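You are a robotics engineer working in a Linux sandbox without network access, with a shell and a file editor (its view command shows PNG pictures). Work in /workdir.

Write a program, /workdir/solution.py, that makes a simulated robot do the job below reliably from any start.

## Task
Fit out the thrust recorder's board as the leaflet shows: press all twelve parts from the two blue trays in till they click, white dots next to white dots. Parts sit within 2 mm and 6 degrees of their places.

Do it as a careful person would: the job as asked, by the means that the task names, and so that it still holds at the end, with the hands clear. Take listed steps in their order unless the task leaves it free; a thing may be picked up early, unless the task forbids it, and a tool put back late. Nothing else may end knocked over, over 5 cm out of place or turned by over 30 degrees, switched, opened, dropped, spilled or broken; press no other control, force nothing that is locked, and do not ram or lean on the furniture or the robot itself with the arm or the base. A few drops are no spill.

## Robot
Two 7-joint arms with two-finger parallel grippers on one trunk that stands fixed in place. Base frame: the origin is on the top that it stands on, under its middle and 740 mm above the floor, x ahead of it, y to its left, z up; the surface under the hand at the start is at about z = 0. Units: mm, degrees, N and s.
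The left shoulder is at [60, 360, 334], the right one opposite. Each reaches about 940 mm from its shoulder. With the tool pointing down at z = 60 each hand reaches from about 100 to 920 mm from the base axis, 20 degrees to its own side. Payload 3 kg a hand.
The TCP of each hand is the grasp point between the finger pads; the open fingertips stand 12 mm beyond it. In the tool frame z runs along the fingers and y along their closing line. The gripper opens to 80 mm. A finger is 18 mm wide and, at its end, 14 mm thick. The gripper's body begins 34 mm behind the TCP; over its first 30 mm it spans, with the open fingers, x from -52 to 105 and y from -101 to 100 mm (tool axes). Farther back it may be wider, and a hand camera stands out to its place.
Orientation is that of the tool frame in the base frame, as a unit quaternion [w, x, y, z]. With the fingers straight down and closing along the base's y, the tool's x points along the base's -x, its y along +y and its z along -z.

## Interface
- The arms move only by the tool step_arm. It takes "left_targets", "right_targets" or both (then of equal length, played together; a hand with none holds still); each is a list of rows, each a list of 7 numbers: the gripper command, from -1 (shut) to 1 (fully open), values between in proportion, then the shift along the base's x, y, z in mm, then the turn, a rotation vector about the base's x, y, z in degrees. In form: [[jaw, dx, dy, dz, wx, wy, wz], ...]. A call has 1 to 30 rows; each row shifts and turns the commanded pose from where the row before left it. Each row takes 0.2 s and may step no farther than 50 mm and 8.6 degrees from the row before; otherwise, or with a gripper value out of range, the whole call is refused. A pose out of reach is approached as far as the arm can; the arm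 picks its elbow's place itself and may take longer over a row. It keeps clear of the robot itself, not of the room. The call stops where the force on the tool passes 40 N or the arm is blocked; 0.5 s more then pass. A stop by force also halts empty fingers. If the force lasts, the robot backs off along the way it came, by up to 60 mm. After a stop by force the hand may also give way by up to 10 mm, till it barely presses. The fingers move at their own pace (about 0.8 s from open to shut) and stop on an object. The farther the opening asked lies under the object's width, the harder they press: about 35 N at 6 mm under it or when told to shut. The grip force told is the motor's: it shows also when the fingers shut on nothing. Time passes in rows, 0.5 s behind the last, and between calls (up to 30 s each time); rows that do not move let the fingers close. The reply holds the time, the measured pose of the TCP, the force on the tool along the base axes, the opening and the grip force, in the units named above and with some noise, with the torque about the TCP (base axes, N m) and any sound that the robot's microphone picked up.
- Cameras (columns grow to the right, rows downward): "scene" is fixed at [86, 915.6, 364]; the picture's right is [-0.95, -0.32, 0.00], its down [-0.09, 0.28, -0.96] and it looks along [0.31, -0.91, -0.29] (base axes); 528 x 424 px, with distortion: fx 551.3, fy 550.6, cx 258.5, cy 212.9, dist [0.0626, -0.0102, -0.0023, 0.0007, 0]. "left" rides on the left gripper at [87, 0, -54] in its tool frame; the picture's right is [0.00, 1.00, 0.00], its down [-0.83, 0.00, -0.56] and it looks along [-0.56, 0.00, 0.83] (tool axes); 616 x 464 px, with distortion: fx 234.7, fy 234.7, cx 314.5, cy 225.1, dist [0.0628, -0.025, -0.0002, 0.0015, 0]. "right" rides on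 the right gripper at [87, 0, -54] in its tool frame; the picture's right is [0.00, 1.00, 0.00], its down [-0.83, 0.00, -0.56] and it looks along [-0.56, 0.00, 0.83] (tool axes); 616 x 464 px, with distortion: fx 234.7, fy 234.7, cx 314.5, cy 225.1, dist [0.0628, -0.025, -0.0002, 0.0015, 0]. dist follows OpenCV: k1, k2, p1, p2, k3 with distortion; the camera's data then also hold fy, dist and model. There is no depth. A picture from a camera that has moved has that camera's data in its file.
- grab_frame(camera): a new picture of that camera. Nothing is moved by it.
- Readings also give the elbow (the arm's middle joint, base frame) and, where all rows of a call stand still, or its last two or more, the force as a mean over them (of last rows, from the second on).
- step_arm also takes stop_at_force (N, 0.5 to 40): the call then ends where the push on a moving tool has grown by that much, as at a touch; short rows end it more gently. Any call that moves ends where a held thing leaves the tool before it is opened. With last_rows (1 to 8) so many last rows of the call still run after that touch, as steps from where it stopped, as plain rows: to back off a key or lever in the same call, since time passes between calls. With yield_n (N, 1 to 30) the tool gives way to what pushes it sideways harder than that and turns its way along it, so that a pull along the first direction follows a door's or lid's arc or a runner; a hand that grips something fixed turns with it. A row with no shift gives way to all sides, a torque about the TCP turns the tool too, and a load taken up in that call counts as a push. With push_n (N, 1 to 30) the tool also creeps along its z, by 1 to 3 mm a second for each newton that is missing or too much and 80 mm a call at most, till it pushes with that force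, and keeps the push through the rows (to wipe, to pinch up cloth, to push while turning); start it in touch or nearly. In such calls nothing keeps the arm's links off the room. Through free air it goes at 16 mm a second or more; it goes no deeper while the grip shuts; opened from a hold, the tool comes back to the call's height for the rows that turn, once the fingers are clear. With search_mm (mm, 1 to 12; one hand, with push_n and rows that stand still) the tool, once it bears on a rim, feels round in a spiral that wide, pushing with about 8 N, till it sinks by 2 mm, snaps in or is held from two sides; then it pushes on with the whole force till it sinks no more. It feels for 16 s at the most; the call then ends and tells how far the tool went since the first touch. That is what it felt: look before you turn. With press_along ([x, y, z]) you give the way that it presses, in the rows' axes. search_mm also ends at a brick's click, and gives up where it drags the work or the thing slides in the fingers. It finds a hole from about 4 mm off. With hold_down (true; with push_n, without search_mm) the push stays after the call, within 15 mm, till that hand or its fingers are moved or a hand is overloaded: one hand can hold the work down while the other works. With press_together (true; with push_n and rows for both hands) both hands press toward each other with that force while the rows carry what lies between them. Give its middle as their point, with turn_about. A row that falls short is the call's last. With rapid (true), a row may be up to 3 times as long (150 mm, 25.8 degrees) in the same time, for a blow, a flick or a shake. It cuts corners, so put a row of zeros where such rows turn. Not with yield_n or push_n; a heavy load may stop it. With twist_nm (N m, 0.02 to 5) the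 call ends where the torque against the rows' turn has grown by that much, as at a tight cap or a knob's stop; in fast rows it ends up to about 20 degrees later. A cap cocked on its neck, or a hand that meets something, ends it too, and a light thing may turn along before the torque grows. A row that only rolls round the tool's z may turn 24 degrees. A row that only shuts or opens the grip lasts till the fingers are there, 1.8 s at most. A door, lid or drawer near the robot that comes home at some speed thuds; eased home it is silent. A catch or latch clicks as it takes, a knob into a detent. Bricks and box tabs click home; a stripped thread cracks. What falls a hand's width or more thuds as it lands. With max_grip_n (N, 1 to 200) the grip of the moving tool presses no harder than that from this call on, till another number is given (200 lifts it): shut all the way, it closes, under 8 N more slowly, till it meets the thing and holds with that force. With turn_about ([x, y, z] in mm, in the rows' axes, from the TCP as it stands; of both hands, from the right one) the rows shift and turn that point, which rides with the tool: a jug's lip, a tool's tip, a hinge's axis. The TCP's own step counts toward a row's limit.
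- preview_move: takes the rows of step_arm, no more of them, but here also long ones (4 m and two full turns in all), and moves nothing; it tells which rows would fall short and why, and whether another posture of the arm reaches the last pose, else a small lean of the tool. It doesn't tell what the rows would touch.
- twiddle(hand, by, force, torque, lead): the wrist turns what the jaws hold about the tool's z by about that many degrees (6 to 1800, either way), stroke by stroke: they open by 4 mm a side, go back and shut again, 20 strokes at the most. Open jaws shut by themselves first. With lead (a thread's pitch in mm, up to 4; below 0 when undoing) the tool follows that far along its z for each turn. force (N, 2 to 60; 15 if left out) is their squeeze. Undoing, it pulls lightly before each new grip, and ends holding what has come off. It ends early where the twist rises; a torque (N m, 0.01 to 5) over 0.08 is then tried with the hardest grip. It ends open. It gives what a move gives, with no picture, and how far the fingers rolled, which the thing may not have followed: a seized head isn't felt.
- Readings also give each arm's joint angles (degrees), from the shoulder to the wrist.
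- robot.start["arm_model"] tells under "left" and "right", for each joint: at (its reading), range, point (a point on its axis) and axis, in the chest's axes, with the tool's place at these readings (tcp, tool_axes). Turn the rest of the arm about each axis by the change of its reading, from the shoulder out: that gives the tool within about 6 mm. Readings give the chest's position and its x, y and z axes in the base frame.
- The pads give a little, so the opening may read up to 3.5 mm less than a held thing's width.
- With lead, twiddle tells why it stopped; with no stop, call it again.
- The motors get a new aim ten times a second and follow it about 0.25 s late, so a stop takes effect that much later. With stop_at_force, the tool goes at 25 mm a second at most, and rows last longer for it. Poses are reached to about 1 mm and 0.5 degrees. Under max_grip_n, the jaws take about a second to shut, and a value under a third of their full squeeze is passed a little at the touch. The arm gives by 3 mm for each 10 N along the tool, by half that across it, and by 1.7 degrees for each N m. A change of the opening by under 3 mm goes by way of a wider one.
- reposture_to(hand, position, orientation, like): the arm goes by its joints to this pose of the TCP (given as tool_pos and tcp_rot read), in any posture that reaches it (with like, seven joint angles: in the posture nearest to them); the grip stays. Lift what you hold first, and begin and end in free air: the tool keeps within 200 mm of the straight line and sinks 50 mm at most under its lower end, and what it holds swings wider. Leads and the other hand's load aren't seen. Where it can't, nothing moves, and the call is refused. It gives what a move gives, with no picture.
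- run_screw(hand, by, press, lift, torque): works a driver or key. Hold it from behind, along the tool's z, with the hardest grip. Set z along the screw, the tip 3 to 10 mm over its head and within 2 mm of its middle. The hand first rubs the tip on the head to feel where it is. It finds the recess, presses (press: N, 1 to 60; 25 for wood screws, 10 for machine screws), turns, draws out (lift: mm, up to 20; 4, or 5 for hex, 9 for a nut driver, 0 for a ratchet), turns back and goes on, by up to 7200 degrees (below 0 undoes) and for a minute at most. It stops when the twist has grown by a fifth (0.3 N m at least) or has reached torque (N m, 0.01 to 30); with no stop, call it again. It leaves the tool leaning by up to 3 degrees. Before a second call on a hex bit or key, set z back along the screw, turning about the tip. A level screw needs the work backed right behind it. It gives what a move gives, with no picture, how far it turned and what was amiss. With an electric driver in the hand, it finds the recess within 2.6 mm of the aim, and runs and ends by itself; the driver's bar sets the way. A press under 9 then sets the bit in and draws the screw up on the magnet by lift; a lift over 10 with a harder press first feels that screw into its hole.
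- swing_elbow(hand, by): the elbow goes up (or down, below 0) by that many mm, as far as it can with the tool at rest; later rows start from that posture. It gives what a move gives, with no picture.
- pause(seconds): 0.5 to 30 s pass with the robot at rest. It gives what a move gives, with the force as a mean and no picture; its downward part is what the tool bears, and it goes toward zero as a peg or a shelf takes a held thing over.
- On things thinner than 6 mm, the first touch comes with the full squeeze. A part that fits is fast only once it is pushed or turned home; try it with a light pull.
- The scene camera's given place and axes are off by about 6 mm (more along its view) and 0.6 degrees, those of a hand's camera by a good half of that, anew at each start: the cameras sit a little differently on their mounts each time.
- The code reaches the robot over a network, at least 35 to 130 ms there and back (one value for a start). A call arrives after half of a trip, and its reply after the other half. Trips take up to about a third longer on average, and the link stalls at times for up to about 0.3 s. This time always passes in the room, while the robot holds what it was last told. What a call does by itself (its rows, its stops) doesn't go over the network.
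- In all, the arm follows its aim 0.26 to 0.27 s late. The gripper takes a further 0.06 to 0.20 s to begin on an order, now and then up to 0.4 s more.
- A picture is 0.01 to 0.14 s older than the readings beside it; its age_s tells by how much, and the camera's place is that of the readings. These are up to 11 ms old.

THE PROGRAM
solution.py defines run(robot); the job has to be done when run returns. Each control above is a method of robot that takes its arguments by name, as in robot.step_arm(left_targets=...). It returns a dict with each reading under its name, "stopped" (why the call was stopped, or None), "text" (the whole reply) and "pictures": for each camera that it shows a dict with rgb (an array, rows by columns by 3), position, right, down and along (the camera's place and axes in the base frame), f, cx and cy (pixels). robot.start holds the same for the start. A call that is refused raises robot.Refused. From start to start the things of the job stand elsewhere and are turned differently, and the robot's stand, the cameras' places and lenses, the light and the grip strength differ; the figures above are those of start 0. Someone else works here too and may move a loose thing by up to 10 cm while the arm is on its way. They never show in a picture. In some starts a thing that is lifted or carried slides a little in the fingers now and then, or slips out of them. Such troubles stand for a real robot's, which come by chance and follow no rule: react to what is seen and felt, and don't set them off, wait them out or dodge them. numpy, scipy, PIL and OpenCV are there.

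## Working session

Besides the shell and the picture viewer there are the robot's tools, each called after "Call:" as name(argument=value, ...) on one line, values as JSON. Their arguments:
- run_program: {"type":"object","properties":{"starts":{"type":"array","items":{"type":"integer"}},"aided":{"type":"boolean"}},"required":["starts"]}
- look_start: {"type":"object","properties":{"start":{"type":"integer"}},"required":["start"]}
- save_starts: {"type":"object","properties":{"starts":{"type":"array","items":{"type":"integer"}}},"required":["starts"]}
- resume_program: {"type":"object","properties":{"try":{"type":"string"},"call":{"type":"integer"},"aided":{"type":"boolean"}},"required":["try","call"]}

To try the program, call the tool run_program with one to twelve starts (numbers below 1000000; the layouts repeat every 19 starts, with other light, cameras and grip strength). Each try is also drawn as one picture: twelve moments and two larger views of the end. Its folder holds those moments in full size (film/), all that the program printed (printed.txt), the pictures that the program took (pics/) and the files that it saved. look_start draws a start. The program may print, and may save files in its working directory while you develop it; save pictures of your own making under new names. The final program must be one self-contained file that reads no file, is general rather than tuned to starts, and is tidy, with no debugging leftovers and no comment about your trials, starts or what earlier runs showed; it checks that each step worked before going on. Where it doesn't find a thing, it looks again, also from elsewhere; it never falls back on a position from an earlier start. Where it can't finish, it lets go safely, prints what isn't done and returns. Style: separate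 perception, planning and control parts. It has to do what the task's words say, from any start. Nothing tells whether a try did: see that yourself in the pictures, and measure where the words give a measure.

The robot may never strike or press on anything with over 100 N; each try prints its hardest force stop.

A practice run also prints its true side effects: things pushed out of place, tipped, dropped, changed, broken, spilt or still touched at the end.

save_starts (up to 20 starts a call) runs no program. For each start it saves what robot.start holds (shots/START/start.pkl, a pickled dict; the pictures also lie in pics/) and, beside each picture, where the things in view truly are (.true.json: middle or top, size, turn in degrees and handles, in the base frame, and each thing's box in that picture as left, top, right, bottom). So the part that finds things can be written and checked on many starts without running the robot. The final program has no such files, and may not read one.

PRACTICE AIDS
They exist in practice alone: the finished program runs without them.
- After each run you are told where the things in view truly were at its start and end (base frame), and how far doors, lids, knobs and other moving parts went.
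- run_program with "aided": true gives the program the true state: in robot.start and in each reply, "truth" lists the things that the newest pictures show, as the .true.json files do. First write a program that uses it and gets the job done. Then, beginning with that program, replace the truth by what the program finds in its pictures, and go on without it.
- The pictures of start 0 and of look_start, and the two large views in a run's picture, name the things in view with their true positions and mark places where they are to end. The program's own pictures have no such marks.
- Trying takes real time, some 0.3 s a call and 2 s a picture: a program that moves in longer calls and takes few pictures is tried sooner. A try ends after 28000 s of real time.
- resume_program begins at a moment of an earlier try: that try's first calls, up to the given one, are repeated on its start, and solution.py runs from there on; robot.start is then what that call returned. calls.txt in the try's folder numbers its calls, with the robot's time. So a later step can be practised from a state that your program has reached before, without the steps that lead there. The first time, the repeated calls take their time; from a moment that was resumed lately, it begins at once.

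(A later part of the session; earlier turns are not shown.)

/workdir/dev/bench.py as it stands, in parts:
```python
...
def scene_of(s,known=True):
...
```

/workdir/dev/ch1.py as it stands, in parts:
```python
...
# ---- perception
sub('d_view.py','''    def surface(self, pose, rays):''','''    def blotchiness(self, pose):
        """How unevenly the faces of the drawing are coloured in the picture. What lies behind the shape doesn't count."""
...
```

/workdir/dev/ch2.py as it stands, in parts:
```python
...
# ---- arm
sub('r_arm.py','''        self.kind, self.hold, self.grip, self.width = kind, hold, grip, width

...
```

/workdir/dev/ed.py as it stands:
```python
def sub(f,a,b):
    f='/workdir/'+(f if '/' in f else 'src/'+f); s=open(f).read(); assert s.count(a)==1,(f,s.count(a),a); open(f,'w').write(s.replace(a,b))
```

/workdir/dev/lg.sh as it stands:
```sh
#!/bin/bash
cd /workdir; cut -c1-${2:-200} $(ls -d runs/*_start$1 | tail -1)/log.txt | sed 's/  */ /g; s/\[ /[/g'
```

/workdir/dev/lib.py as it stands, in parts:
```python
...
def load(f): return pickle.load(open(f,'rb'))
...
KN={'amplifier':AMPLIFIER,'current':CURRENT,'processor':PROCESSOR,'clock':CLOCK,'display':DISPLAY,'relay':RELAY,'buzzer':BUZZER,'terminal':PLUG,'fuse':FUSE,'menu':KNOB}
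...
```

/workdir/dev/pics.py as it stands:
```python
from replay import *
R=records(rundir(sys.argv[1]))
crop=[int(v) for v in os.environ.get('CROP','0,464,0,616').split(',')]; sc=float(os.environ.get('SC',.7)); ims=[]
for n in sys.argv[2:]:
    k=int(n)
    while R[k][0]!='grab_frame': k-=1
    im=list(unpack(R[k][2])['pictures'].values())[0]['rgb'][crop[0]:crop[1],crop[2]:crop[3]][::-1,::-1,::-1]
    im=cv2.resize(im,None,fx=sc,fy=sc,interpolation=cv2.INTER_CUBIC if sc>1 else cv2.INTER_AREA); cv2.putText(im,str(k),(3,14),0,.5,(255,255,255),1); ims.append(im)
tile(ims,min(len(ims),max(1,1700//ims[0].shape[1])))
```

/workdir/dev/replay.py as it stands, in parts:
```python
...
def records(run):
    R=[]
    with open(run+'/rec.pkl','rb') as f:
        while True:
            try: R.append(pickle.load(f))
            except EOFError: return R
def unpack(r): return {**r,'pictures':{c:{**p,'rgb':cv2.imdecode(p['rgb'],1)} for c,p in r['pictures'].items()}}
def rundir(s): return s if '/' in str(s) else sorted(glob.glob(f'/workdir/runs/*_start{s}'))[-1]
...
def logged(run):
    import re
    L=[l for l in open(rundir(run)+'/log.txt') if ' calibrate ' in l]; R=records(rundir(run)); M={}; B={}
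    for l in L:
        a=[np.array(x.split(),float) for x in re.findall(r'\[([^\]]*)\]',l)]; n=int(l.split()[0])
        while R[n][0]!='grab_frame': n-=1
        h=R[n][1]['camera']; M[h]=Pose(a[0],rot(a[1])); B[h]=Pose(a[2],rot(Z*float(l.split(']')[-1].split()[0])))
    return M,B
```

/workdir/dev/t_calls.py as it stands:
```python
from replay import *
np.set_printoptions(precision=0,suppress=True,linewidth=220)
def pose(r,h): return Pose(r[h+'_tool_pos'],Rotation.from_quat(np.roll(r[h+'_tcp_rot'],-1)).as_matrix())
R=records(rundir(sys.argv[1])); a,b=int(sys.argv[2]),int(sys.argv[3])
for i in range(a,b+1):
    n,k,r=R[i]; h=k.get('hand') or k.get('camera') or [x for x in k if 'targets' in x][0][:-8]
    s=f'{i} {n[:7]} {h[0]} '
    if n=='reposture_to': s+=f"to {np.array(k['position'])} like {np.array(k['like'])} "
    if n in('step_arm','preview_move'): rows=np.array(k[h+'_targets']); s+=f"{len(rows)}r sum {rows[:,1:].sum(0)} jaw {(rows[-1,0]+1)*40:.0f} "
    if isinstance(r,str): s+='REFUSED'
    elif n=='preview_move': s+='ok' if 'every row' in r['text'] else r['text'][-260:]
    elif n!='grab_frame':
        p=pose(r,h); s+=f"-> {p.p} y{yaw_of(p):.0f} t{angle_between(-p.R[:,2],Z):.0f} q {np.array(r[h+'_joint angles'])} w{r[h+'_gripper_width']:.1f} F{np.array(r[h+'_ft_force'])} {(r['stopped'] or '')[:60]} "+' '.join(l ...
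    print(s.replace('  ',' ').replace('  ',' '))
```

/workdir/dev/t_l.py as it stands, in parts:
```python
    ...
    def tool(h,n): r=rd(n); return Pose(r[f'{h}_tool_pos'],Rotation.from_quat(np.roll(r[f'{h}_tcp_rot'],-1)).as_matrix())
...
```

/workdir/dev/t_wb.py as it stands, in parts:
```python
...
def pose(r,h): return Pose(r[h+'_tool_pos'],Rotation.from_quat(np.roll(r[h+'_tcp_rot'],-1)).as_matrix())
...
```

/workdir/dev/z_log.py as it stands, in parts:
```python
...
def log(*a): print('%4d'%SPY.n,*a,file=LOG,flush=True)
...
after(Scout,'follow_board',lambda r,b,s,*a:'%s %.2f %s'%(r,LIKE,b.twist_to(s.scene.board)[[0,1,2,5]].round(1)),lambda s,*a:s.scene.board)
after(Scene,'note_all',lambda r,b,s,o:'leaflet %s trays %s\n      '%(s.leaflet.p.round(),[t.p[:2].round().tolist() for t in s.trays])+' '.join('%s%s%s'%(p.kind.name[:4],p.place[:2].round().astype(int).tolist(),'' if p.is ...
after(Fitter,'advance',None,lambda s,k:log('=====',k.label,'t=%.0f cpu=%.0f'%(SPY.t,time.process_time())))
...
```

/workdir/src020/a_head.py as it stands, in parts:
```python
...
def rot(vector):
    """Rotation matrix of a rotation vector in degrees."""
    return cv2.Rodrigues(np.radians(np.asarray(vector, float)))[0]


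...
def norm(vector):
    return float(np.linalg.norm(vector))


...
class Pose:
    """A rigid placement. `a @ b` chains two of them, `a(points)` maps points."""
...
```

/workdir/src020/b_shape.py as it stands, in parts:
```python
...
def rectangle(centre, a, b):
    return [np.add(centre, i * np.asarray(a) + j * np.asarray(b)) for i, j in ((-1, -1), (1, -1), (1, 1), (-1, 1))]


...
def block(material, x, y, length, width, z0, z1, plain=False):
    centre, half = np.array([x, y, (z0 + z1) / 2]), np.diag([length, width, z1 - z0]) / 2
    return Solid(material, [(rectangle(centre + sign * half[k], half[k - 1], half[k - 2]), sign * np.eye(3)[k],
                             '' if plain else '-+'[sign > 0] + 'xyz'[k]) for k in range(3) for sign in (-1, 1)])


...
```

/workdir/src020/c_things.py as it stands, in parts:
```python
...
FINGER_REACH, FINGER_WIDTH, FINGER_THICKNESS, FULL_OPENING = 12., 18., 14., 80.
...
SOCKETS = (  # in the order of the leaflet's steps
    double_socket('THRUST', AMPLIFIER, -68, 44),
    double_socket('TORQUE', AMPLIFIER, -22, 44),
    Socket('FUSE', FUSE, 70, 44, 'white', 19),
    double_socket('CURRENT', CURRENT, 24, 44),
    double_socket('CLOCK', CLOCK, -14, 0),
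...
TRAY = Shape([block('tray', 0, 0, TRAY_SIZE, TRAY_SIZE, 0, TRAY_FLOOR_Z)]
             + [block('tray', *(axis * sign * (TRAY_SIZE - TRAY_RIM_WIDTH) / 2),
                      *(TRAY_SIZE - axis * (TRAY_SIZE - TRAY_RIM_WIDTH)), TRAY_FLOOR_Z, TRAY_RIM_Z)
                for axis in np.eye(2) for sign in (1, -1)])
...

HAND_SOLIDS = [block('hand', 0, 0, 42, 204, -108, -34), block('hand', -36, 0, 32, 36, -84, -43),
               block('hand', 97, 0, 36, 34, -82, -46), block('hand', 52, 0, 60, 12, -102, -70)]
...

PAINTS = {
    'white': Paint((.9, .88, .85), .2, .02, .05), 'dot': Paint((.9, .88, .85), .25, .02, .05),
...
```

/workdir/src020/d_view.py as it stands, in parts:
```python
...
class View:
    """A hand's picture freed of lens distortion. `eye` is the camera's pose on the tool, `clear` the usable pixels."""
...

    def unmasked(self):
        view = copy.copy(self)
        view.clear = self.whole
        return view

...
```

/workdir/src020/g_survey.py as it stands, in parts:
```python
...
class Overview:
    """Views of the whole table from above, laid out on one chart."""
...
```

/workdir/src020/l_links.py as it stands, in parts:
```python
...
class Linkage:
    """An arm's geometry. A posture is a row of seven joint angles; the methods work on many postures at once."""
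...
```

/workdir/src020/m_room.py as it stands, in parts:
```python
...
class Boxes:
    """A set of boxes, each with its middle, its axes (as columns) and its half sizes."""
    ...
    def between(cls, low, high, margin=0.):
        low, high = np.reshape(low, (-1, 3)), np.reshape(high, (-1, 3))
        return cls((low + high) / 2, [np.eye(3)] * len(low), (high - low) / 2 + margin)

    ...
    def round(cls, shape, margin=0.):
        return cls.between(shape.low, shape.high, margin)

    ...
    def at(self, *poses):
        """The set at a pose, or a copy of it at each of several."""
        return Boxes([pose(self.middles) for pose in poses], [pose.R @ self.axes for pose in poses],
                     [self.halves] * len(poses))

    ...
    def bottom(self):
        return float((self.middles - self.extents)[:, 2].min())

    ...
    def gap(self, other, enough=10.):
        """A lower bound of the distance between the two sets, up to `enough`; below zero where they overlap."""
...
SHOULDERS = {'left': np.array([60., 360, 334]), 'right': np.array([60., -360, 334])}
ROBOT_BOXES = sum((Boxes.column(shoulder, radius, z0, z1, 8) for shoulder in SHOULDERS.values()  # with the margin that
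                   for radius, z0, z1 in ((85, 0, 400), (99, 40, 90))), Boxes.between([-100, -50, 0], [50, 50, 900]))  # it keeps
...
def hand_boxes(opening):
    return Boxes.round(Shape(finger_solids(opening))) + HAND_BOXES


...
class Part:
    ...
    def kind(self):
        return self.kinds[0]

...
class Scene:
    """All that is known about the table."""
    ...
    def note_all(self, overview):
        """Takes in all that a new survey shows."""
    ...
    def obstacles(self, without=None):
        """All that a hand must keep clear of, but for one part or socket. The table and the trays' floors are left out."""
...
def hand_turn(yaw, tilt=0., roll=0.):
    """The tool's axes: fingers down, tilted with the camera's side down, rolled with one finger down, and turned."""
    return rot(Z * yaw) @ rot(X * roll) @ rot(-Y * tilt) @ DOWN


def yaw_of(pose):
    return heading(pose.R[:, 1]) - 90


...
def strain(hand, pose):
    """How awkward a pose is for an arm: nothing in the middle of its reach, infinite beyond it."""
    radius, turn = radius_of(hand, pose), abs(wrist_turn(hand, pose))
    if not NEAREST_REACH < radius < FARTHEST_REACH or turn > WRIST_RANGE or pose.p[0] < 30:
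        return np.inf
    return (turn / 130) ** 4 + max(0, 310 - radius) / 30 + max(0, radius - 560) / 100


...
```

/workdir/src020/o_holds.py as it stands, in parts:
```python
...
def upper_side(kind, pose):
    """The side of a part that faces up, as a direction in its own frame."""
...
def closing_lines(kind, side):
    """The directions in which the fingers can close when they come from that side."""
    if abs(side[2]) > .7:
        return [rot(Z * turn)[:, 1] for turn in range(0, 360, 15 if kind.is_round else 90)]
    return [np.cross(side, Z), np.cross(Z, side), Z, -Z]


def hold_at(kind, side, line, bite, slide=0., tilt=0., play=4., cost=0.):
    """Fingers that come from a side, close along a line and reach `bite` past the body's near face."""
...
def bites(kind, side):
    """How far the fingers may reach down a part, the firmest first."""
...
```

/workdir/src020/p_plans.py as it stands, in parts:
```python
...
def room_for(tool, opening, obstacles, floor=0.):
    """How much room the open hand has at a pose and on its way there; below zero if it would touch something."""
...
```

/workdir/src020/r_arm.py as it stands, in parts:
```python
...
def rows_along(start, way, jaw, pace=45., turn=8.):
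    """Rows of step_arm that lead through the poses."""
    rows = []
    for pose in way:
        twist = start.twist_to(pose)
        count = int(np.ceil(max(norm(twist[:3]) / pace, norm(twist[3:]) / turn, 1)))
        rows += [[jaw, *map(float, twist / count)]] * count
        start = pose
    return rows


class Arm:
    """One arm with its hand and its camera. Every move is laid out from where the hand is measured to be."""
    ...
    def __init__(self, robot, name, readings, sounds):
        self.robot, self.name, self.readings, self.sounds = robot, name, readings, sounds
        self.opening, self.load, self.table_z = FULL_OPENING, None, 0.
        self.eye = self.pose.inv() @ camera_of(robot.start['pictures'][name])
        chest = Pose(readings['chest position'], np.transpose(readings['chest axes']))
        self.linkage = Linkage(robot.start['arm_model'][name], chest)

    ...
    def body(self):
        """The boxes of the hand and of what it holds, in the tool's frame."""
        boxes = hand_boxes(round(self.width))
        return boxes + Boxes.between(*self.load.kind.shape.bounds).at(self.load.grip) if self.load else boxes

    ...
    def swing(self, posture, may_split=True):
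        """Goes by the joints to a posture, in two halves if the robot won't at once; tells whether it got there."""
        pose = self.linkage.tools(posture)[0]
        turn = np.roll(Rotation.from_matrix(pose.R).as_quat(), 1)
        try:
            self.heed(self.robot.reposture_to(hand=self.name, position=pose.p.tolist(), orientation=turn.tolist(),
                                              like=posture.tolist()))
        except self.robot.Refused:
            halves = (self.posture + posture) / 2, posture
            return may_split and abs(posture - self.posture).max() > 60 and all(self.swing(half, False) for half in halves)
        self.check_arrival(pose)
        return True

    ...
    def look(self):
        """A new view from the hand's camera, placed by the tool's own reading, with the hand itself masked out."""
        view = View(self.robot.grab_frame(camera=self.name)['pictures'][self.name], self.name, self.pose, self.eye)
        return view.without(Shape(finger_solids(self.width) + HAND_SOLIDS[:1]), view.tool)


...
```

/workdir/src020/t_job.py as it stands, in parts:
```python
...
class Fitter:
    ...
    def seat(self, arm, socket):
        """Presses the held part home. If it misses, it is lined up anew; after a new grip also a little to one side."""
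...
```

View /workdir/dev/v.png

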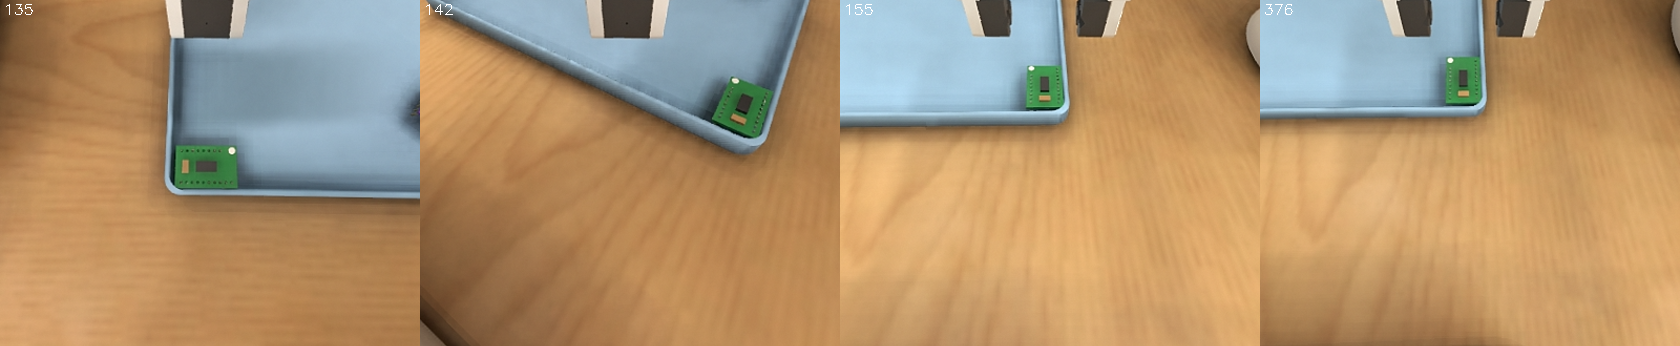

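```bash
cd /workdir/dev; export OMP_NUM_THREADS=1; python3 t_calls.py 85 403 411 | cut -c1-170; python3 t_calls.py 85 503 512 | cut -c1-170; ./lg.sh 91 220 | sed -n '/===== CLOCK/,/===== CPU/p' | grep -v swing; python3 t_calls.py 91 455 462 | cut -c1-190; CROP=0,464,0,616 SC=.68 python3 pics.py 85 384 403 502
```

```text
403 grab_fr l 
404 step_ar l 4r sum [-10. 2. -30. 0. -0. 0.] jaw 0 -> [167. 294. 36.] y-15 t54 q [ 26. 16. -2. 166. 10. 52. -1.] w0.0 F[ 0. -0. -1.] 
405 step_ar l 5r sum [-1. 0. 0. 0. 0. 0.] jaw 0 -> [167. 294. 36.] y-15 t54 q [ 26. 16. -2. 166. 10. 53. -1.] w0.0 F[-0. 0. 1.] 
406 step_ar l 5r sum [ 0. 0. -12. 0. 0. 0.] jaw 0 -> [167. 294. 25.] y-15 t54 q [ 26. 19. -1. 165. 10. 50. -1.] w0.0 F[ 0. -0. 0.] stopped in row 5 (left hand): the force
407 step_ar l 3r sum [0. 0. 0. 0. 0. 0.] jaw 0 -> [166. 294. 25.] y-15 t54 q [ 26. 19. -1. 165. 10. 50. -1.] w0.0 F[ 0. -1. 1.] 
408 step_ar l 3r sum [ 0. 0. -2. 0. 0. 0.] jaw 0 -> [166. 294. 24.] y-15 t54 q [ 26. 19. -1. 164. 10. 51. -1.] w0.0 F[-1. 0. 8.] 
409 step_ar l 10r sum [ 20. -20. 0. 0. 0. 0.] jaw 0 -> [170. 291. 24.] y-15 t54 q [ 26. 19. -1. 164. 10. 51. -1.] w0.0 F[ 1. -1. 3.] stopped in row 3 (left hand): the for
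410 step_ar l 6r sum [11. -3. 39. 0. 0. 0.] jaw 0 -> [180. 288. 62.] y-15 t54 q [ 26. 10. -2. 165. 8. 59. 1.] w0.0 F[-1. -0. -1.] 
411 preview l 1r sum [ 0. 0. 48. 0. 0. 0.] jaw 0 ok
503 step_ar r 4r sum [-11. 3. -30. 0. -0. 0.] jaw 0 -> [165. 295. 37.] y-15 t54 q [55. 54. 17. 90. 48. 58. 48.] w0.1 F[ 0. -0. -0.] 
504 step_ar r 5r sum [-1. -0. -1. -0. 0. -0.] jaw 0 -> [164. 294. 36.] y-15 t54 q [55. 54. 18. 91. 48. 58. 47.] w0.1 F[ 2. -0. 1.] 
505 step_ar r 5r sum [ 0. 0. -12. 0. 0. 0.] jaw 0 -> [164. 294. 27.] y-15 t54 q [55. 55. 18. 90. 48. 57. 47.] w0.1 F[-1. -1. 1.] 
506 step_ar r 1r sum [ 0. 0. -3. 0. 0. 0.] jaw 0 -> [164. 294. 27.] y-15 t54 q [55. 55. 18. 90. 48. 57. 47.] w0.1 F[ 0. -0. 0.] 
507 step_ar r 3r sum [ 0. 0. -2. 0. 0. 0.] jaw 0 -> [164. 294. 24.] y-15 t54 q [55. 55. 18. 90. 48. 57. 47.] w0.1 F[ 0. -0. 2.] 
508 step_ar r 10r sum [ 20. -20. 0. 0. 0. 0.] jaw 0 -> [185. 274. 26.] y-15 t54 q [53. 53. 17. 93. 48. 58. 45.] w0.1 F[-0. 1. 3.] 
509 step_ar r 6r sum [11. -3. 39. 0. 0. 0.] jaw 0 -> [196. 271. 63.] y-15 t54 q [52. 49. 17. 95. 47. 60. 47.] w0.1 F[-0. -1. -1.] 
510 preview r 1r sum [ 0. 0. 47. 0. 0. 0.] jaw 0 ok
511 step_ar r 4r sum [ 0. 0. 47. 0. 0. 0.] jaw 0 -> [196. 272. 111.] y-15 t54 q [51. 43. 18. 97. 47. 63. 49.] w0.1 F[1. 0. 0.] 
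512 repostu r to [432. -21. 247.] like [ 34. 14. 1. 112. 19. 83. 28.] -> [432. -20. 246.] y0 t34 q [ 32. 15. 3. 111. 18. 83. 29.] w0.1 F[-0. 1. 1.] 
 424 ===== CLOCK t=576 cpu=123
 427 recognise 1v clock module [309.8 242.5 5.7] y-74 up[-0. 0. 1.] low-0.6 s5.8 m0.25 TRUE d[-0.2 0.5 -0.3] dyaw 1 tilt 0 
 434 recognise 2v clock module [309.6 242.5 6.7] y-74 up[0. -0. 1.] low0.4 s4.6 m0.28 TRUE d[-0.4 0.5 0.7] dyaw 1 tilt 0 
 437 pick left [310.1 240.7 18.7] y-74 t12 in part [1.9 0. 18.3] open 30 cost 1.0
 438 refit 3v [0. -0. 0.1 -0.2] s4.5 TRUE d[-0.4 0.5 0.7] dyaw 1 tilt 0 
 441 ease_in short -0.8 off [0.4 -0.2 0.9] F [-0.3 -0.9 -0.9] 
 443 grip w 21.0/22.0 F [-0.9 -0.3 -0.1] 
 450 fit_grip [0. 0.1 -0.2 0. -0. -0.2] marks [657, -270] TRUE d[-0.2 0.1 -0.5] dyaw 0 tilt 0 
 450 follow_board True 0.48 [0.1 -0.4 0. -0. ] 
 458 stop row 3 (left hand): the force on the tool passed its limit at 40 N (the readings are from after the stop)
 458 heard: snap
 460 press True h1.2 [348.6 104.1 37.2] y-6 t12 6.2/1 4.8/2 4.6/5 4.4/6 3.3/7 3.1/9 1.2/1 1.2/4 1.3/-6 side [-0.1 0. ] F [1. 0.] 
 463 refit 1v [1.4 -0.2 0. -0.1] s0.7 TRUE d[0.9 0.2 -0.9] dyaw -0 tilt 1 
 463 ===== CPU t=630 cpu=131
455 step_ar l 3r sum [ 0. 0. -1. 0. 0. 0.] jaw 0 -> [349. 104. 42.] y-6 t12 q [ 35. 16. 6. 151. 13. 24. 22.] w21.2 F[3. 2. 6.] 
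456 step_ar l 3r sum [ 0. 0. -1. 0. 0. 0.] jaw 0 -> [349. 104. 40.] y-6 t12 q [ 35. 16. 6. 151. 13. 23. 22.] w21.2 F[1. 3. 7.] 
457 step_ar l 3r sum [ 0. 0. -1. 0. 0. 0.] jaw 0 -> [349. 104. 40.] y-6 t12 q [ 35. 16. 6. 151. 13. 23. 22.] w21.2 F[-0. 2. 9.] 
458 step_ar l 3r sum [ 0. 0. -1. 0. 0. 0.] jaw 0 -> [349. 104. 38.] y-6 t12 q [ 35. 17. 6. 150. 13. 23. 22.] w21.2 F[-0. 0. 1.] stopped in row 3 (left hand): the force on the tool passed i h
459 step_ar l 3r sum [ 0. 0. -1. 0. 0. 0.] jaw 0 -> [349. 104. 38.] y-6 t12 q [ 35. 17. 6. 150. 13. 23. 22.] w21.2 F[-1. 0. 4.] 
460 step_ar l 3r sum [0. 0. 3. 0. 0. 0.] jaw 0 -> [349. 104. 38.] y-6 t12 q [ 35. 17. 6. 150. 13. 23. 22.] w21.2 F[ 1. -0. -6.] 
461 step_ar l 2r sum [0. 0. 0. 0. 0. 0.] jaw 26 -> [349. 104. 38.] y-6 t12 q [ 35. 17. 6. 150. 13. 23. 22.] w25.9 F[ 0. -1. -1.] 
462 step_ar l 6r sum [ 3. -0. 42. 0. 0. 0.] jaw 26 -> [351. 104. 82.] y-6 t12 q [ 35. 9. 5. 151. 12. 30. 23.] w25.9 F[-0. -1. -0.] 
```

View /workdir/dev/v.png

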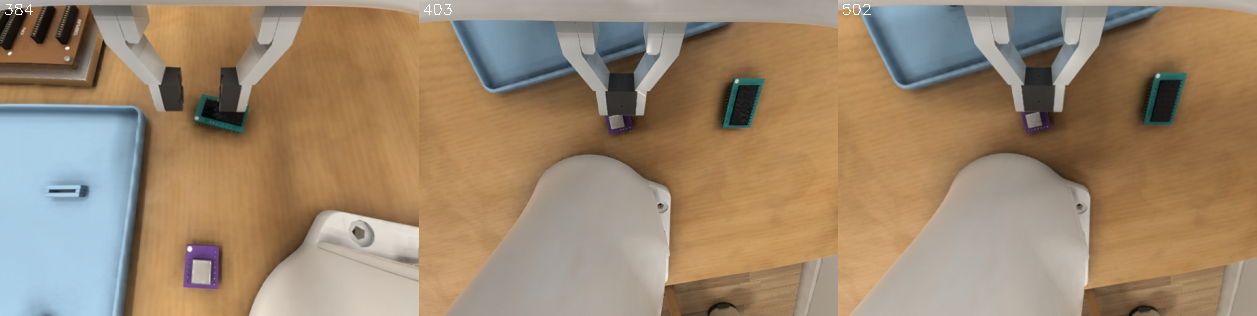

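```bash
cd /workdir/dev; export OMP_NUM_THREADS=1; python3 - <<'E'
from ed import sub
sub('c_things.py',"block('hand', -36, 0, 32, 36, -84, -43)","block('hand', -36, 0, 32, 36, -84, -37)")
E
cat > t_9b.py <<'E'
from bench import *
n=int(sys.argv[1]); K=KN[sys.argv[2]]
sc,T=scene_of(n); st=load(f'/workdir/shots/{n}/start.pkl'); chest=Pose(st['chest position'],np.transpose(st['chest axes']))
L={h:Linkage(st['arm_model'][h],chest) for h in SHOULDERS}
part=[p for p in sc.parts if p.kind is K][0]; obs=sc.obstacles(part); floor=Boxes.between(TRAY.low[:1],TRAY.high[:1]).at(*sc.trays); R=[]
side=upper_side(K,part.pose)
for line,tilt,slide,aside in itertools.product(closing_lines(K,side),(0,12,22,28,-12,-22,-33,-39,-45,-50),(0,6,-6,9,-9,13,-13),(13,-13,25,-25)):
    hold=hold_at(K,side,line,bites(K,side)[0]+K.is_flat*min(abs(tilt)/12,3),slide,tilt,3+abs(aside)); tool=part.pose@hold.tool@Pose(aside*Y); b=hand_boxes(hold.opening).at(tool)
    r=[b.gap(ROBOT_BOXES,30),b.gap(sc.small+floor),b.bottom(),room_for(tool,hold.opening,obs)]
    R.append((min(r),round(yaw_of(tool)),tilt,slide,aside,hold.opening,np.round(r,1),[round(strain(h,tool),1) for h in SHOULDERS]))
for r in sorted(R,key=first,reverse=True)[:16]: print(*r[1:])
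E
python3 t_9b.py 9 clock; python3 t_9b.py 5 current | head -8
```

```text
-3 -45 -9 -25 80 [1.7 0.1 2.7 1.7] [1.6, 2.1]
-3 -45 -13 -25 80 [4.6 0.1 2.7 4.6] [1.4, 2.1]
-3 -45 -6 -25 80 [-0.6  0.1  2.7 -0.6] [1.7, 2.1]
-183 22 13 25 80 [-1.4 10.   3.9 -1.4] [inf, 1.0]
-183 28 6 25 80 [-1.7 -1.9  2.1 -1.7] [inf, 1.0]
-183 28 9 25 80 [ 0.6 -1.9  2.1  0.6] [inf, 1.0]
-183 28 13 25 80 [ 3.5 -1.9  2.1  3.5] [inf, 1.1]
-183 28 13 13 56 [-3.3 -1.9  2.1 -3.3] [inf, 1.2]
-3 -45 -13 -13 56 [-3.4  0.1  2.7 -3.4] [1.5, 2.2]
-183 22 9 25 80 [-4.3 10.   3.9 -4.3] [inf, 1.0]
-3 -39 -13 -25 80 [-4.5  6.9  2.7 -4.5] [1.9, 2.1]
-3 -45 0 -25 80 [-5.   0.1  2.7 -5. ] [1.9, 2.1]
-3 -50 0 -13 56 [-5.1 -5.6 -1.6 -1. ] [1.5, 2.3]
-3 -50 0 -25 80 [ 2.9 -5.6 -1.6 -1. ] [1.5, 2.1]
-3 -50 6 -25 80 [-1.6 -5.6 -1.6 -1. ] [1.7, 2.1]
-3 -50 -6 -13 56 [-0.7 -5.6 -1.6 -1. ] [1.3, 2.3]
-148 22 13 25 74 [4.2 8.7 3.9 4.2] [1.5, inf]
-148 28 9 25 74 [6.4 2.8 2.1 2.8] [1.4, inf]
-148 28 13 13 50 [ 3.4 10.   2.1  3.4] [1.3, inf]
-148 28 13 25 74 [9.8 4.3 2.1 4.3] [1.4, inf]
-148 28 6 25 74 [3.8 1.7 2.1 1.7] [1.4, inf]
-148 22 9 25 74 [0.8 9.  3.9 0.8] [1.5, inf]
-148 28 9 13 50 [ 0.  10.   2.1  0. ] [1.3, inf]
-148 28 0 25 74 [-1.3 -0.6  2.1 -1.3] [1.4, inf]
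```

```bash
cd /workdir/dev; export OMP_NUM_THREADS=1; cat > t_9c.py <<'E'
from bench import *
n=int(sys.argv[1]); K=KN[sys.argv[2]]
sc,T=scene_of(n); part=[p for p in sc.parts if p.kind is K][0]; obs=sc.obstacles(part); floor=Boxes.between(TRAY.low[:1],TRAY.high[:1]).at(*sc.trays); R=[]
top=part.pose(K.shape.corners)[:,2].max(); mid=np.r_[part.pose(K.body.mean(0))[:2],top]
for yaw,tilt,roll,f in itertools.product(range(-180,180,10),(-50,-45,-40,-33,-25,0,12,20,25,28),(0,12,-12,25,-25),(47,-47)):
    turn=hand_turn(yaw,tilt,roll); tips=rectangle(FINGER_REACH*Z+f*Y,FINGER_WIDTH/2*X,FINGER_THICKNESS/2*Y)@turn.T
    tool=Pose(mid-tips[tips[:,2]<tips[:,2].min()+1].mean(0),turn); b=hand_boxes(80).at(tool)
    r=[b.gap(ROBOT_BOXES,30),b.gap(sc.small+floor),b.bottom(),b.gap(obs)]
    R.append((min(r),yaw,tilt,roll,f,np.round(r,1),[round(strain(h,tool),1) for h in SHOULDERS]))
for r in sorted(R,key=first,reverse=True)[:14]: print(*r[1:])
E
python3 t_9c.py 9 clock; cd ..; grep -h -A8 " drag " runs/01[579]*/log.txt | grep -E "drag|ease_in" | cut -c1-110 | head -40
```

```text
-50 -50 0 -47 [8.  4.2 8.2 5.1] [1.1, inf]
0 -45 0 47 [ 5.5  8.  12.5  2.8] [1.9, 1.9]
0 -50 0 47 [9.4 4.2 8.2 2.8] [1.5, 1.9]
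0 -50 -12 47 [ 2.4  7.7 12.5  2.4] [1.7, 2.1]
-60 -45 0 -47 [ 6.9  2.2 12.5  2.2] [1.6, inf]
-60 -40 0 -47 [ 2.1  5.3 12.5  2.1] [inf, inf]
-70 -50 12 -47 [ 2.8  1.4 12.5  1.4] [1.6, inf]
0 -40 0 47 [ 0.8 10.  12.5  0.8] [inf, 1.8]
-50 -45 0 -47 [ 0.6  7.5 12.5  0.6] [1.5, inf]
-60 -50 12 -47 [ 0.1  8.  12.5  0.1] [1.4, inf]
10 -50 0 47 [0.  4.2 8.2 0. ] [1.7, 1.9]
-60 -50 0 -47 [8.6 0.  8.2 0. ] [1.2, inf]
-40 -50 0 -47 [-0.2  1.2  8.2 -0.2] [1.2, inf]
-10 -45 0 47 [ 3.3 -0.4 12.5 -0.4] [1.7, 1.9]
 350 drag left [277.9 114.   29.4] y-90 t0 [27.05  7.25  0.  ]
 359 ease_in short 0.0 off [ 0.2 -0.7 -0. ] F [-0.4 -0.1 -0.4] 
 369 drag left [280.6 113.8  29.3] y-90 t0 [27.05  7.25  0.  ]
 379 ease_in short 0.2 off [-0.9  0.4 -0.2] F [-0.7  1.4  0.6] 
 616 drag left [461.5 287.5  30. ] y-60 t0 [-24.25 -14.     0.  ]
 627 ease_in short 3.4 off [ 0.6 -0.1 -3.4] F [-0.5 -0.3  0.1] 
 747 drag left [450.8 276.8  30.2] y-60 t0 [-27.05  -7.25   0.  ]
 758 ease_in short 3.1 off [ 0.2  0.2 -3.1] F [0.2 0.  0.5] 
 428 drag left [305.  401.1  27.6] y-60 t45 [27.05  7.25  0.  ]
 439 ease_in short 2.9 off [ 1.7 -1.2 -2.4] F [-0.1 -0.3 -0.2] 
 232 drag right [ 265.7 -438.1   32.2] y-30 t25 [ 24.25 -14.     0.  ]
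 243 ease_in short 2.9 off [ 0.7  0.9 -2.9] F [-0.1  0.5  1.4] 
 253 drag right [ 270.4 -443.7   20.1] y0 t25 [ 19.8 -19.8   0. ]
 259 ease_in short 3.1 off [ 0.3  0.9 -3.3] F [0.4 0.4 0.7] 
 436 drag right [278.2 279.2  28.9] y-240 t0 [ 24.25 -14.     0.  ]
 447 ease_in short 2.6 off [-0.6  0.3 -2.6] F [-0.2  0.1 -0.8] 
 212 drag left [ 219.5 -227.1   21.2] y-180 t0 [27.05 -7.25  0.  ]
 224 ease_in short 3.5 off [ 0.  -1.  -3.5] F [0.1 0.9 0.6] 
 369 drag left [278.3 113.8  29.1] y-90 t0 [27.05  7.25  0.  ]
 376 ease_in short 0.3 off [ 0.3 -0.2 -0.3] F [ 0.1 -0.2  0.1] 
 530 drag left [461.9 288.3  29.8] y-60 t0 [-24.25 -14.     0.  ]
 535 ease_in short 3.5 off [-0.  -0.1 -3.5] F [0.1 0.2 0.6] 
 583 drag left [451.8 279.   29.8] y-60 t0 [-27.05  -7.25   0.  ]
 587 ease_in short 3.5 off [-0.9 -1.  -3.5] F [ 0.9 -0.5 -0.2] 
 227 drag right [ 351.2 -176.    21.3] y-270 t0 [ -7.25 -27.05   0.  ]
 233 ease_in short 3.2 off [-0.8 -0.3 -3.2] F [ 0.5 -0.7  1. ] 
 216 drag left [ 223.4 -227.3   22.7] y-90 t0 [28.  0.  0.]
 222 ease_in short 2.1 off [-0.3  0.2 -2.1] F [-0.6 -0.3 -0.1] 
 530 drag right [278.  114.1  29.1] y-258 t0 [27.05  7.25  0.  ]
 538 ease_in short 0.3 off [-0.2  0.9 -0.3] F [-0.3 -1.2 -0.1] 
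 792 drag left [462.2 288.7  29.8] y-40 t0 [-24.25 -14.     0.  ]
 797 ease_in short 3.6 off [ 0.3 -0.4 -3.6] F [-0.2  0.1  1.1] 
 882 drag left [451.  279.1  29.8] y-72 t0 [-27.05  -7.25   0.  ]
 888 ease_in short 3.4 off [-0.1  0.5 -3.4] F [1.4 0.4 0.4] 
 313 drag right [ 270.6 -471.6   20.1] y33 t25 [ 19.8 -19.8   0. ]
 319 ease_in short 2.8 off [ 0.6 -0.5 -2.9] F [-0.9  0.6  0.6] 
 637 drag right [ 182.3 -336.6   26.7] y39 t60 [19.8 19.8  0. ]
 643 ease_in short 2.9 off [ 2.7  0.3 -1.1] F [-0.3 -0.5 -0.2] 
 402 drag right [278.4 279.6  29. ] y-230 t0 [ 24.25 -14.     0.  ]
 406 ease_in short 2.7 off [-0.1  0.2 -2.7] F [-0.8  0.3  0.2] 
```

```bash
cd /workdir; for f in runs/01[579]*/log.txt runs/020*/log.txt; do grep -B6 -A7 -E "grip w [0-9.]+/(19.8|14.9) " $f | grep -E " pick |grip w|SETBACK|put_down|recognise" | sed "s/  */ /g" | cut -c1-105 | awk -v f=${f:5:11} '/ pick /{p=$0} /grip w/{print f,p,$4; g=1} g&&/SETBACK/{print "     ",$0}'; done
```

```text
015_start7/ 1021 pick left [496.1 225.4 14.8] y14 t15 in part [ 2.3 -8.8 9.9] open 28 cost 5.2 18.8/19.8
017_start39  749 pick left [437.2 274.9 17.2] y-82 t0 in part [-5.4 4.5 7.4] open 23 cost 4.0 12.9/14.9
017_start47 1145 pick right [ 336.8 -344.5 13.1] y88 t0 in part [0. 6.9 9.9] open 28 cost 4.0 18.8/19.8
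017_start52  835 pick left [471. 134.8 19.4] y-30 t12 in part [-1.9 13.1 9.9] open 28 cost 6.0 18.8/19.8
       843 !!! SETBACK in pick the terminal plug has turned in the left hand
017_start56 1011 pick right [ 314.9 -111.2 17.1] y-260 t0 in part [ 3. -6.9 9.9] open 28 cost 4.8 18.8/19.8
019_start64  721 pick left [495.5 226.3 14.8] y14 t12 in part [ 1.9 -8.5 9.9] open 28 cost 5.0 18.8/19.8
019_start65  928 pick left [ 173. -216.6 14.6] y-113 t12 in part [-1.1 8.5 9.9] open 28 cost 5.8 18.7/19.8
019_start70  879 pick left [ 209.1 -373.5 14.8] y-178 t12 in part [-1.9 -8.5 9.9] open 28 cost 5.0 19.0/19.8
019_start74  911 pick right [ 324.5 -440.9 13.2] y-267 t0 in part [ 0. -6.9 9.9] open 28 cost 4.0 14.6/19.8
       925 !!! SETBACK in swing the right hand did not get where it was sent (stopped (right hand): the force o
019_start75 1108 pick left [ 281.6 -179.7 17. ] y-85 t0 in part [ 3. -6.9 9.9] open 28 cost 4.8 18.9/19.8
020_start86  829 pick left [ 228.6 -232.9 13.1] y-146 t0 in part [ 6. -6.9 9.9] open 28 cost 5.5 14.7/19.8
```

```bash
cd /workdir/dev; export OMP_NUM_THREADS=1; python3 - <<'E'
from ed import sub
# white balance
sub('d_view.py','''    def unmasked(self):''','''    def colour_cast(self):
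        """How the camera tints each colour, judged by the table, which must fill much of the view."""
        hues = (self.rgb + 1e-3) / (self.rgb[..., 1:2] + 1e-3) / WOOD_HUE
        return np.median(hues[self.clear & (abs(np.log(hues)) < .25).all(2)], axis=0)

    def unmasked(self):''')
sub('c_things.py','''PAINTS = {''','''WOOD_HUE = np.float32([1.32, 1, .65])
PAINTS = {''')
sub('r_arm.py','''        """A new view from the hand's camera, placed by the tool's own reading, with the hand itself masked out."""
        view = View(self.robot.grab_frame(camera=self.name)['pictures'][self.name], self.name, self.pose, self.eye)
''','''        """A new view from the hand's camera, placed by the tool's reading, in true colours and without the hand."""
        view = View(self.robot.grab_frame(camera=self.name)['pictures'][self.name], self.name, self.pose, self.eye)
        if view.camera.p[2] > 300 or not self.casts:
            self.casts.append(view.colour_cast())
        view.rgb /= np.median(self.casts, axis=0)
''')
sub('r_arm.py','''        self.opening, self.load, self.table_z = FULL_OPENING, None, 0.
''','''        self.opening, self.load, self.table_z, self.casts = FULL_OPENING, None, 0., []
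''')
E
cat > rv.py <<'E'
"""views of a recorded run by call number, with logged calibration; truth by call"""
from replay import *
import re
class Run:
    def __init__(s,run,wb=True):
        s.dir=rundir(run); s.R=records(s.dir); s.st=unpack(s.R[0][2]); s.L=open(s.dir+'/log.txt').read().split('\n'); s.rd=dict(s.st)
        class Rb:
            start=s.st
            def grab_frame(q,camera): return s.r
        s.A={h:Arm(Rb(),h,s.rd,collections.Counter()) for h in SHOULDERS}; s.wb=wb
        for l in s.L:
            if ' calibrate ' in l:
                a=[np.array(x.split(),float) for x in re.findall(r'\[([^\]]*)\]',l)]; n=int(l.split()[0])
                while s.R[n][0]!='grab_frame': n-=1
                h=s.R[n][1]['camera']; s.A[h].eye=Pose(a[0],rot(a[1])); s.A[h].table_z=a[2][2]; s.board0=Pose(a[2],rot(Z*float(l.split(']')[-1].split()[0])))
        for n in s.grabs(0,25): s.view(n)
    def grabs(s,a,b): return [n for n in range(a,min(b+1,len(s.R))) if s.R[n][0]=='grab_frame']
    def view(s,n):
        k=n
        while k and (s.R[k][0] not in('step_arm','reposture_to') or isinstance(s.R[k][2],str)): k-=1
        s.rd.update(s.R[k][2]); s.r=unpack(s.R[n][2]); a=s.A[s.R[n][1]['camera']]; v=a.look(); v.width=a.width; v.n=n
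        if not s.wb: v.rgb*=np.median(a.casts,0)
        return v
    def truth(s,a,b):
        T=[]
        for n in range(min(b,len(s.R)-1),a-1,-1):
            r=s.R[n][2]
            for t in (r.get('truth') or []) if isinstance(r,dict) and s.R[n][0]=='grab_frame' else []:
                if not any(u['name']==t['name'] and norm(np.subtract(u['centre'],t['centre']))<3 for u in T): T.append(t)
        return T
def kind_of(t):
    w=t['name'].split(); return KN.get(w[1]) if len(w)>1 and 'tray' not in w else None
E
cat > t_sv2.py <<'E'
from rv import *
wb=int(sys.argv[1]); tot=collections.Counter()
for s in sys.argv[2:]:
    r=Run(s,wb); ends=[int(l.split()[0]) for l in r.L if ' note_all ' in l][:int(os.environ.get('N',2))]
    for e in ends:
        V=[]
        for n in r.grabs(e-45,e)[::-1]:
            v=r.view(n)
            if v.camera.p[2]<300 or len(V)>=8: break
            V.append(v)
        T=r.truth(V[-1].n,e); b=[t for t in T if 'carrier' in t['name']][0]; sc=Scene(); sc.board=Pose([*b['centre'][:2],0],rot(Z*b['yaw']))
        P=[(kind_of(t),np.array(t['centre'])) for t in T if kind_of(t)]
        sc.seated=[k for k in SOCKETS if any(q is k.kind and norm((sc.board(k.seat.p)-c)[:2])<4 and c[2]>20 for q,c in P)]
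        P=[(q,c) for q,c in P if not any(q is k.kind and norm((sc.board(k.seat.p)-c)[:2])<4 for k in sc.seated)]
        sc.note_all(Overview(V,sc.board)); out=[]
        for q,c in P:
            m=[p for p in sc.parts if q in p.kinds and norm((p.place-c)[:2])<9]; tot['n']+=1
            if not m: out.append('MISS %s%s'%(q.name[:4],c.round().astype(int).tolist())); tot['miss']+=1
            elif not any(p.is_likely for p in m): out.append('weak %s%s'%(q.name[:4],c.round().astype(int).tolist())); tot['weak']+=1
        ph=[p for p in sc.parts if not any(q in p.kinds and norm((p.place-c)[:2])<9 for q,c in P)]; tot['ph']+=sum(p.is_likely for p in ph); tot['ph?']+=len(ph)
        out+=['ph %s%s'%(p.kind.name[:4],p.place[:2].round().astype(int).tolist()) for p in ph if p.is_likely]
        if out or len(sc.trays)!=2: print(s,e,len(V),'trays',len(sc.trays),' '.join(out).replace(', ',','),flush=True)
print(dict(tot))
E
S="78 79 80 82 85 86 87 88 89 90 91 92 62 68"; (python3 t_sv2.py 0 $S > m1.txt 2>&1 &); python3 t_sv2.py 1 $S > m2.txt 2>&1; sleep 5; cat m1.txt; echo; cat m2.txt
```

```text
78 128 8 trays 2 weak buzz[456,8,8]
78 277 8 trays 2 weak buzz[456,8,8]
79 129 8 trays 2 weak buzz[412,235,12]
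86 128 8 trays 2 weak buzz[293,339,12]
88 128 8 trays 2 weak buzz[487,4,8]
89 128 8 trays 2 weak buzz[236,112,12]
90 128 8 trays 1 MISS curr[368,-128,10]
90 222 8 trays 1 MISS curr[368,-128,10]
91 282 8 trays 2 weak buzz[248,483,8]
92 129 8 trays 2 weak buzz[413,177,8]
92 426 8 trays 2 MISS cloc[356,106,28] weak buzz[460,64,8] ph cloc[354,116]
{'n': 269, 'weak': 9, 'ph': 1, 'ph?': 286, 'miss': 3}

89 128 8 trays 2 weak buzz[236,112,12]
91 282 8 trays 2 weak buzz[248,483,8]
92 426 8 trays 2 MISS cloc[356,106,28] weak buzz[460,64,8] ph cloc[355,115]
62 128 8 trays 2 weak knob[418,-354,12]
62 323 8 trays 2 weak knob[410,-344,12]
{'n': 269, 'ph': 1, 'ph?': 306, 'weak': 5, 'miss': 1}
```

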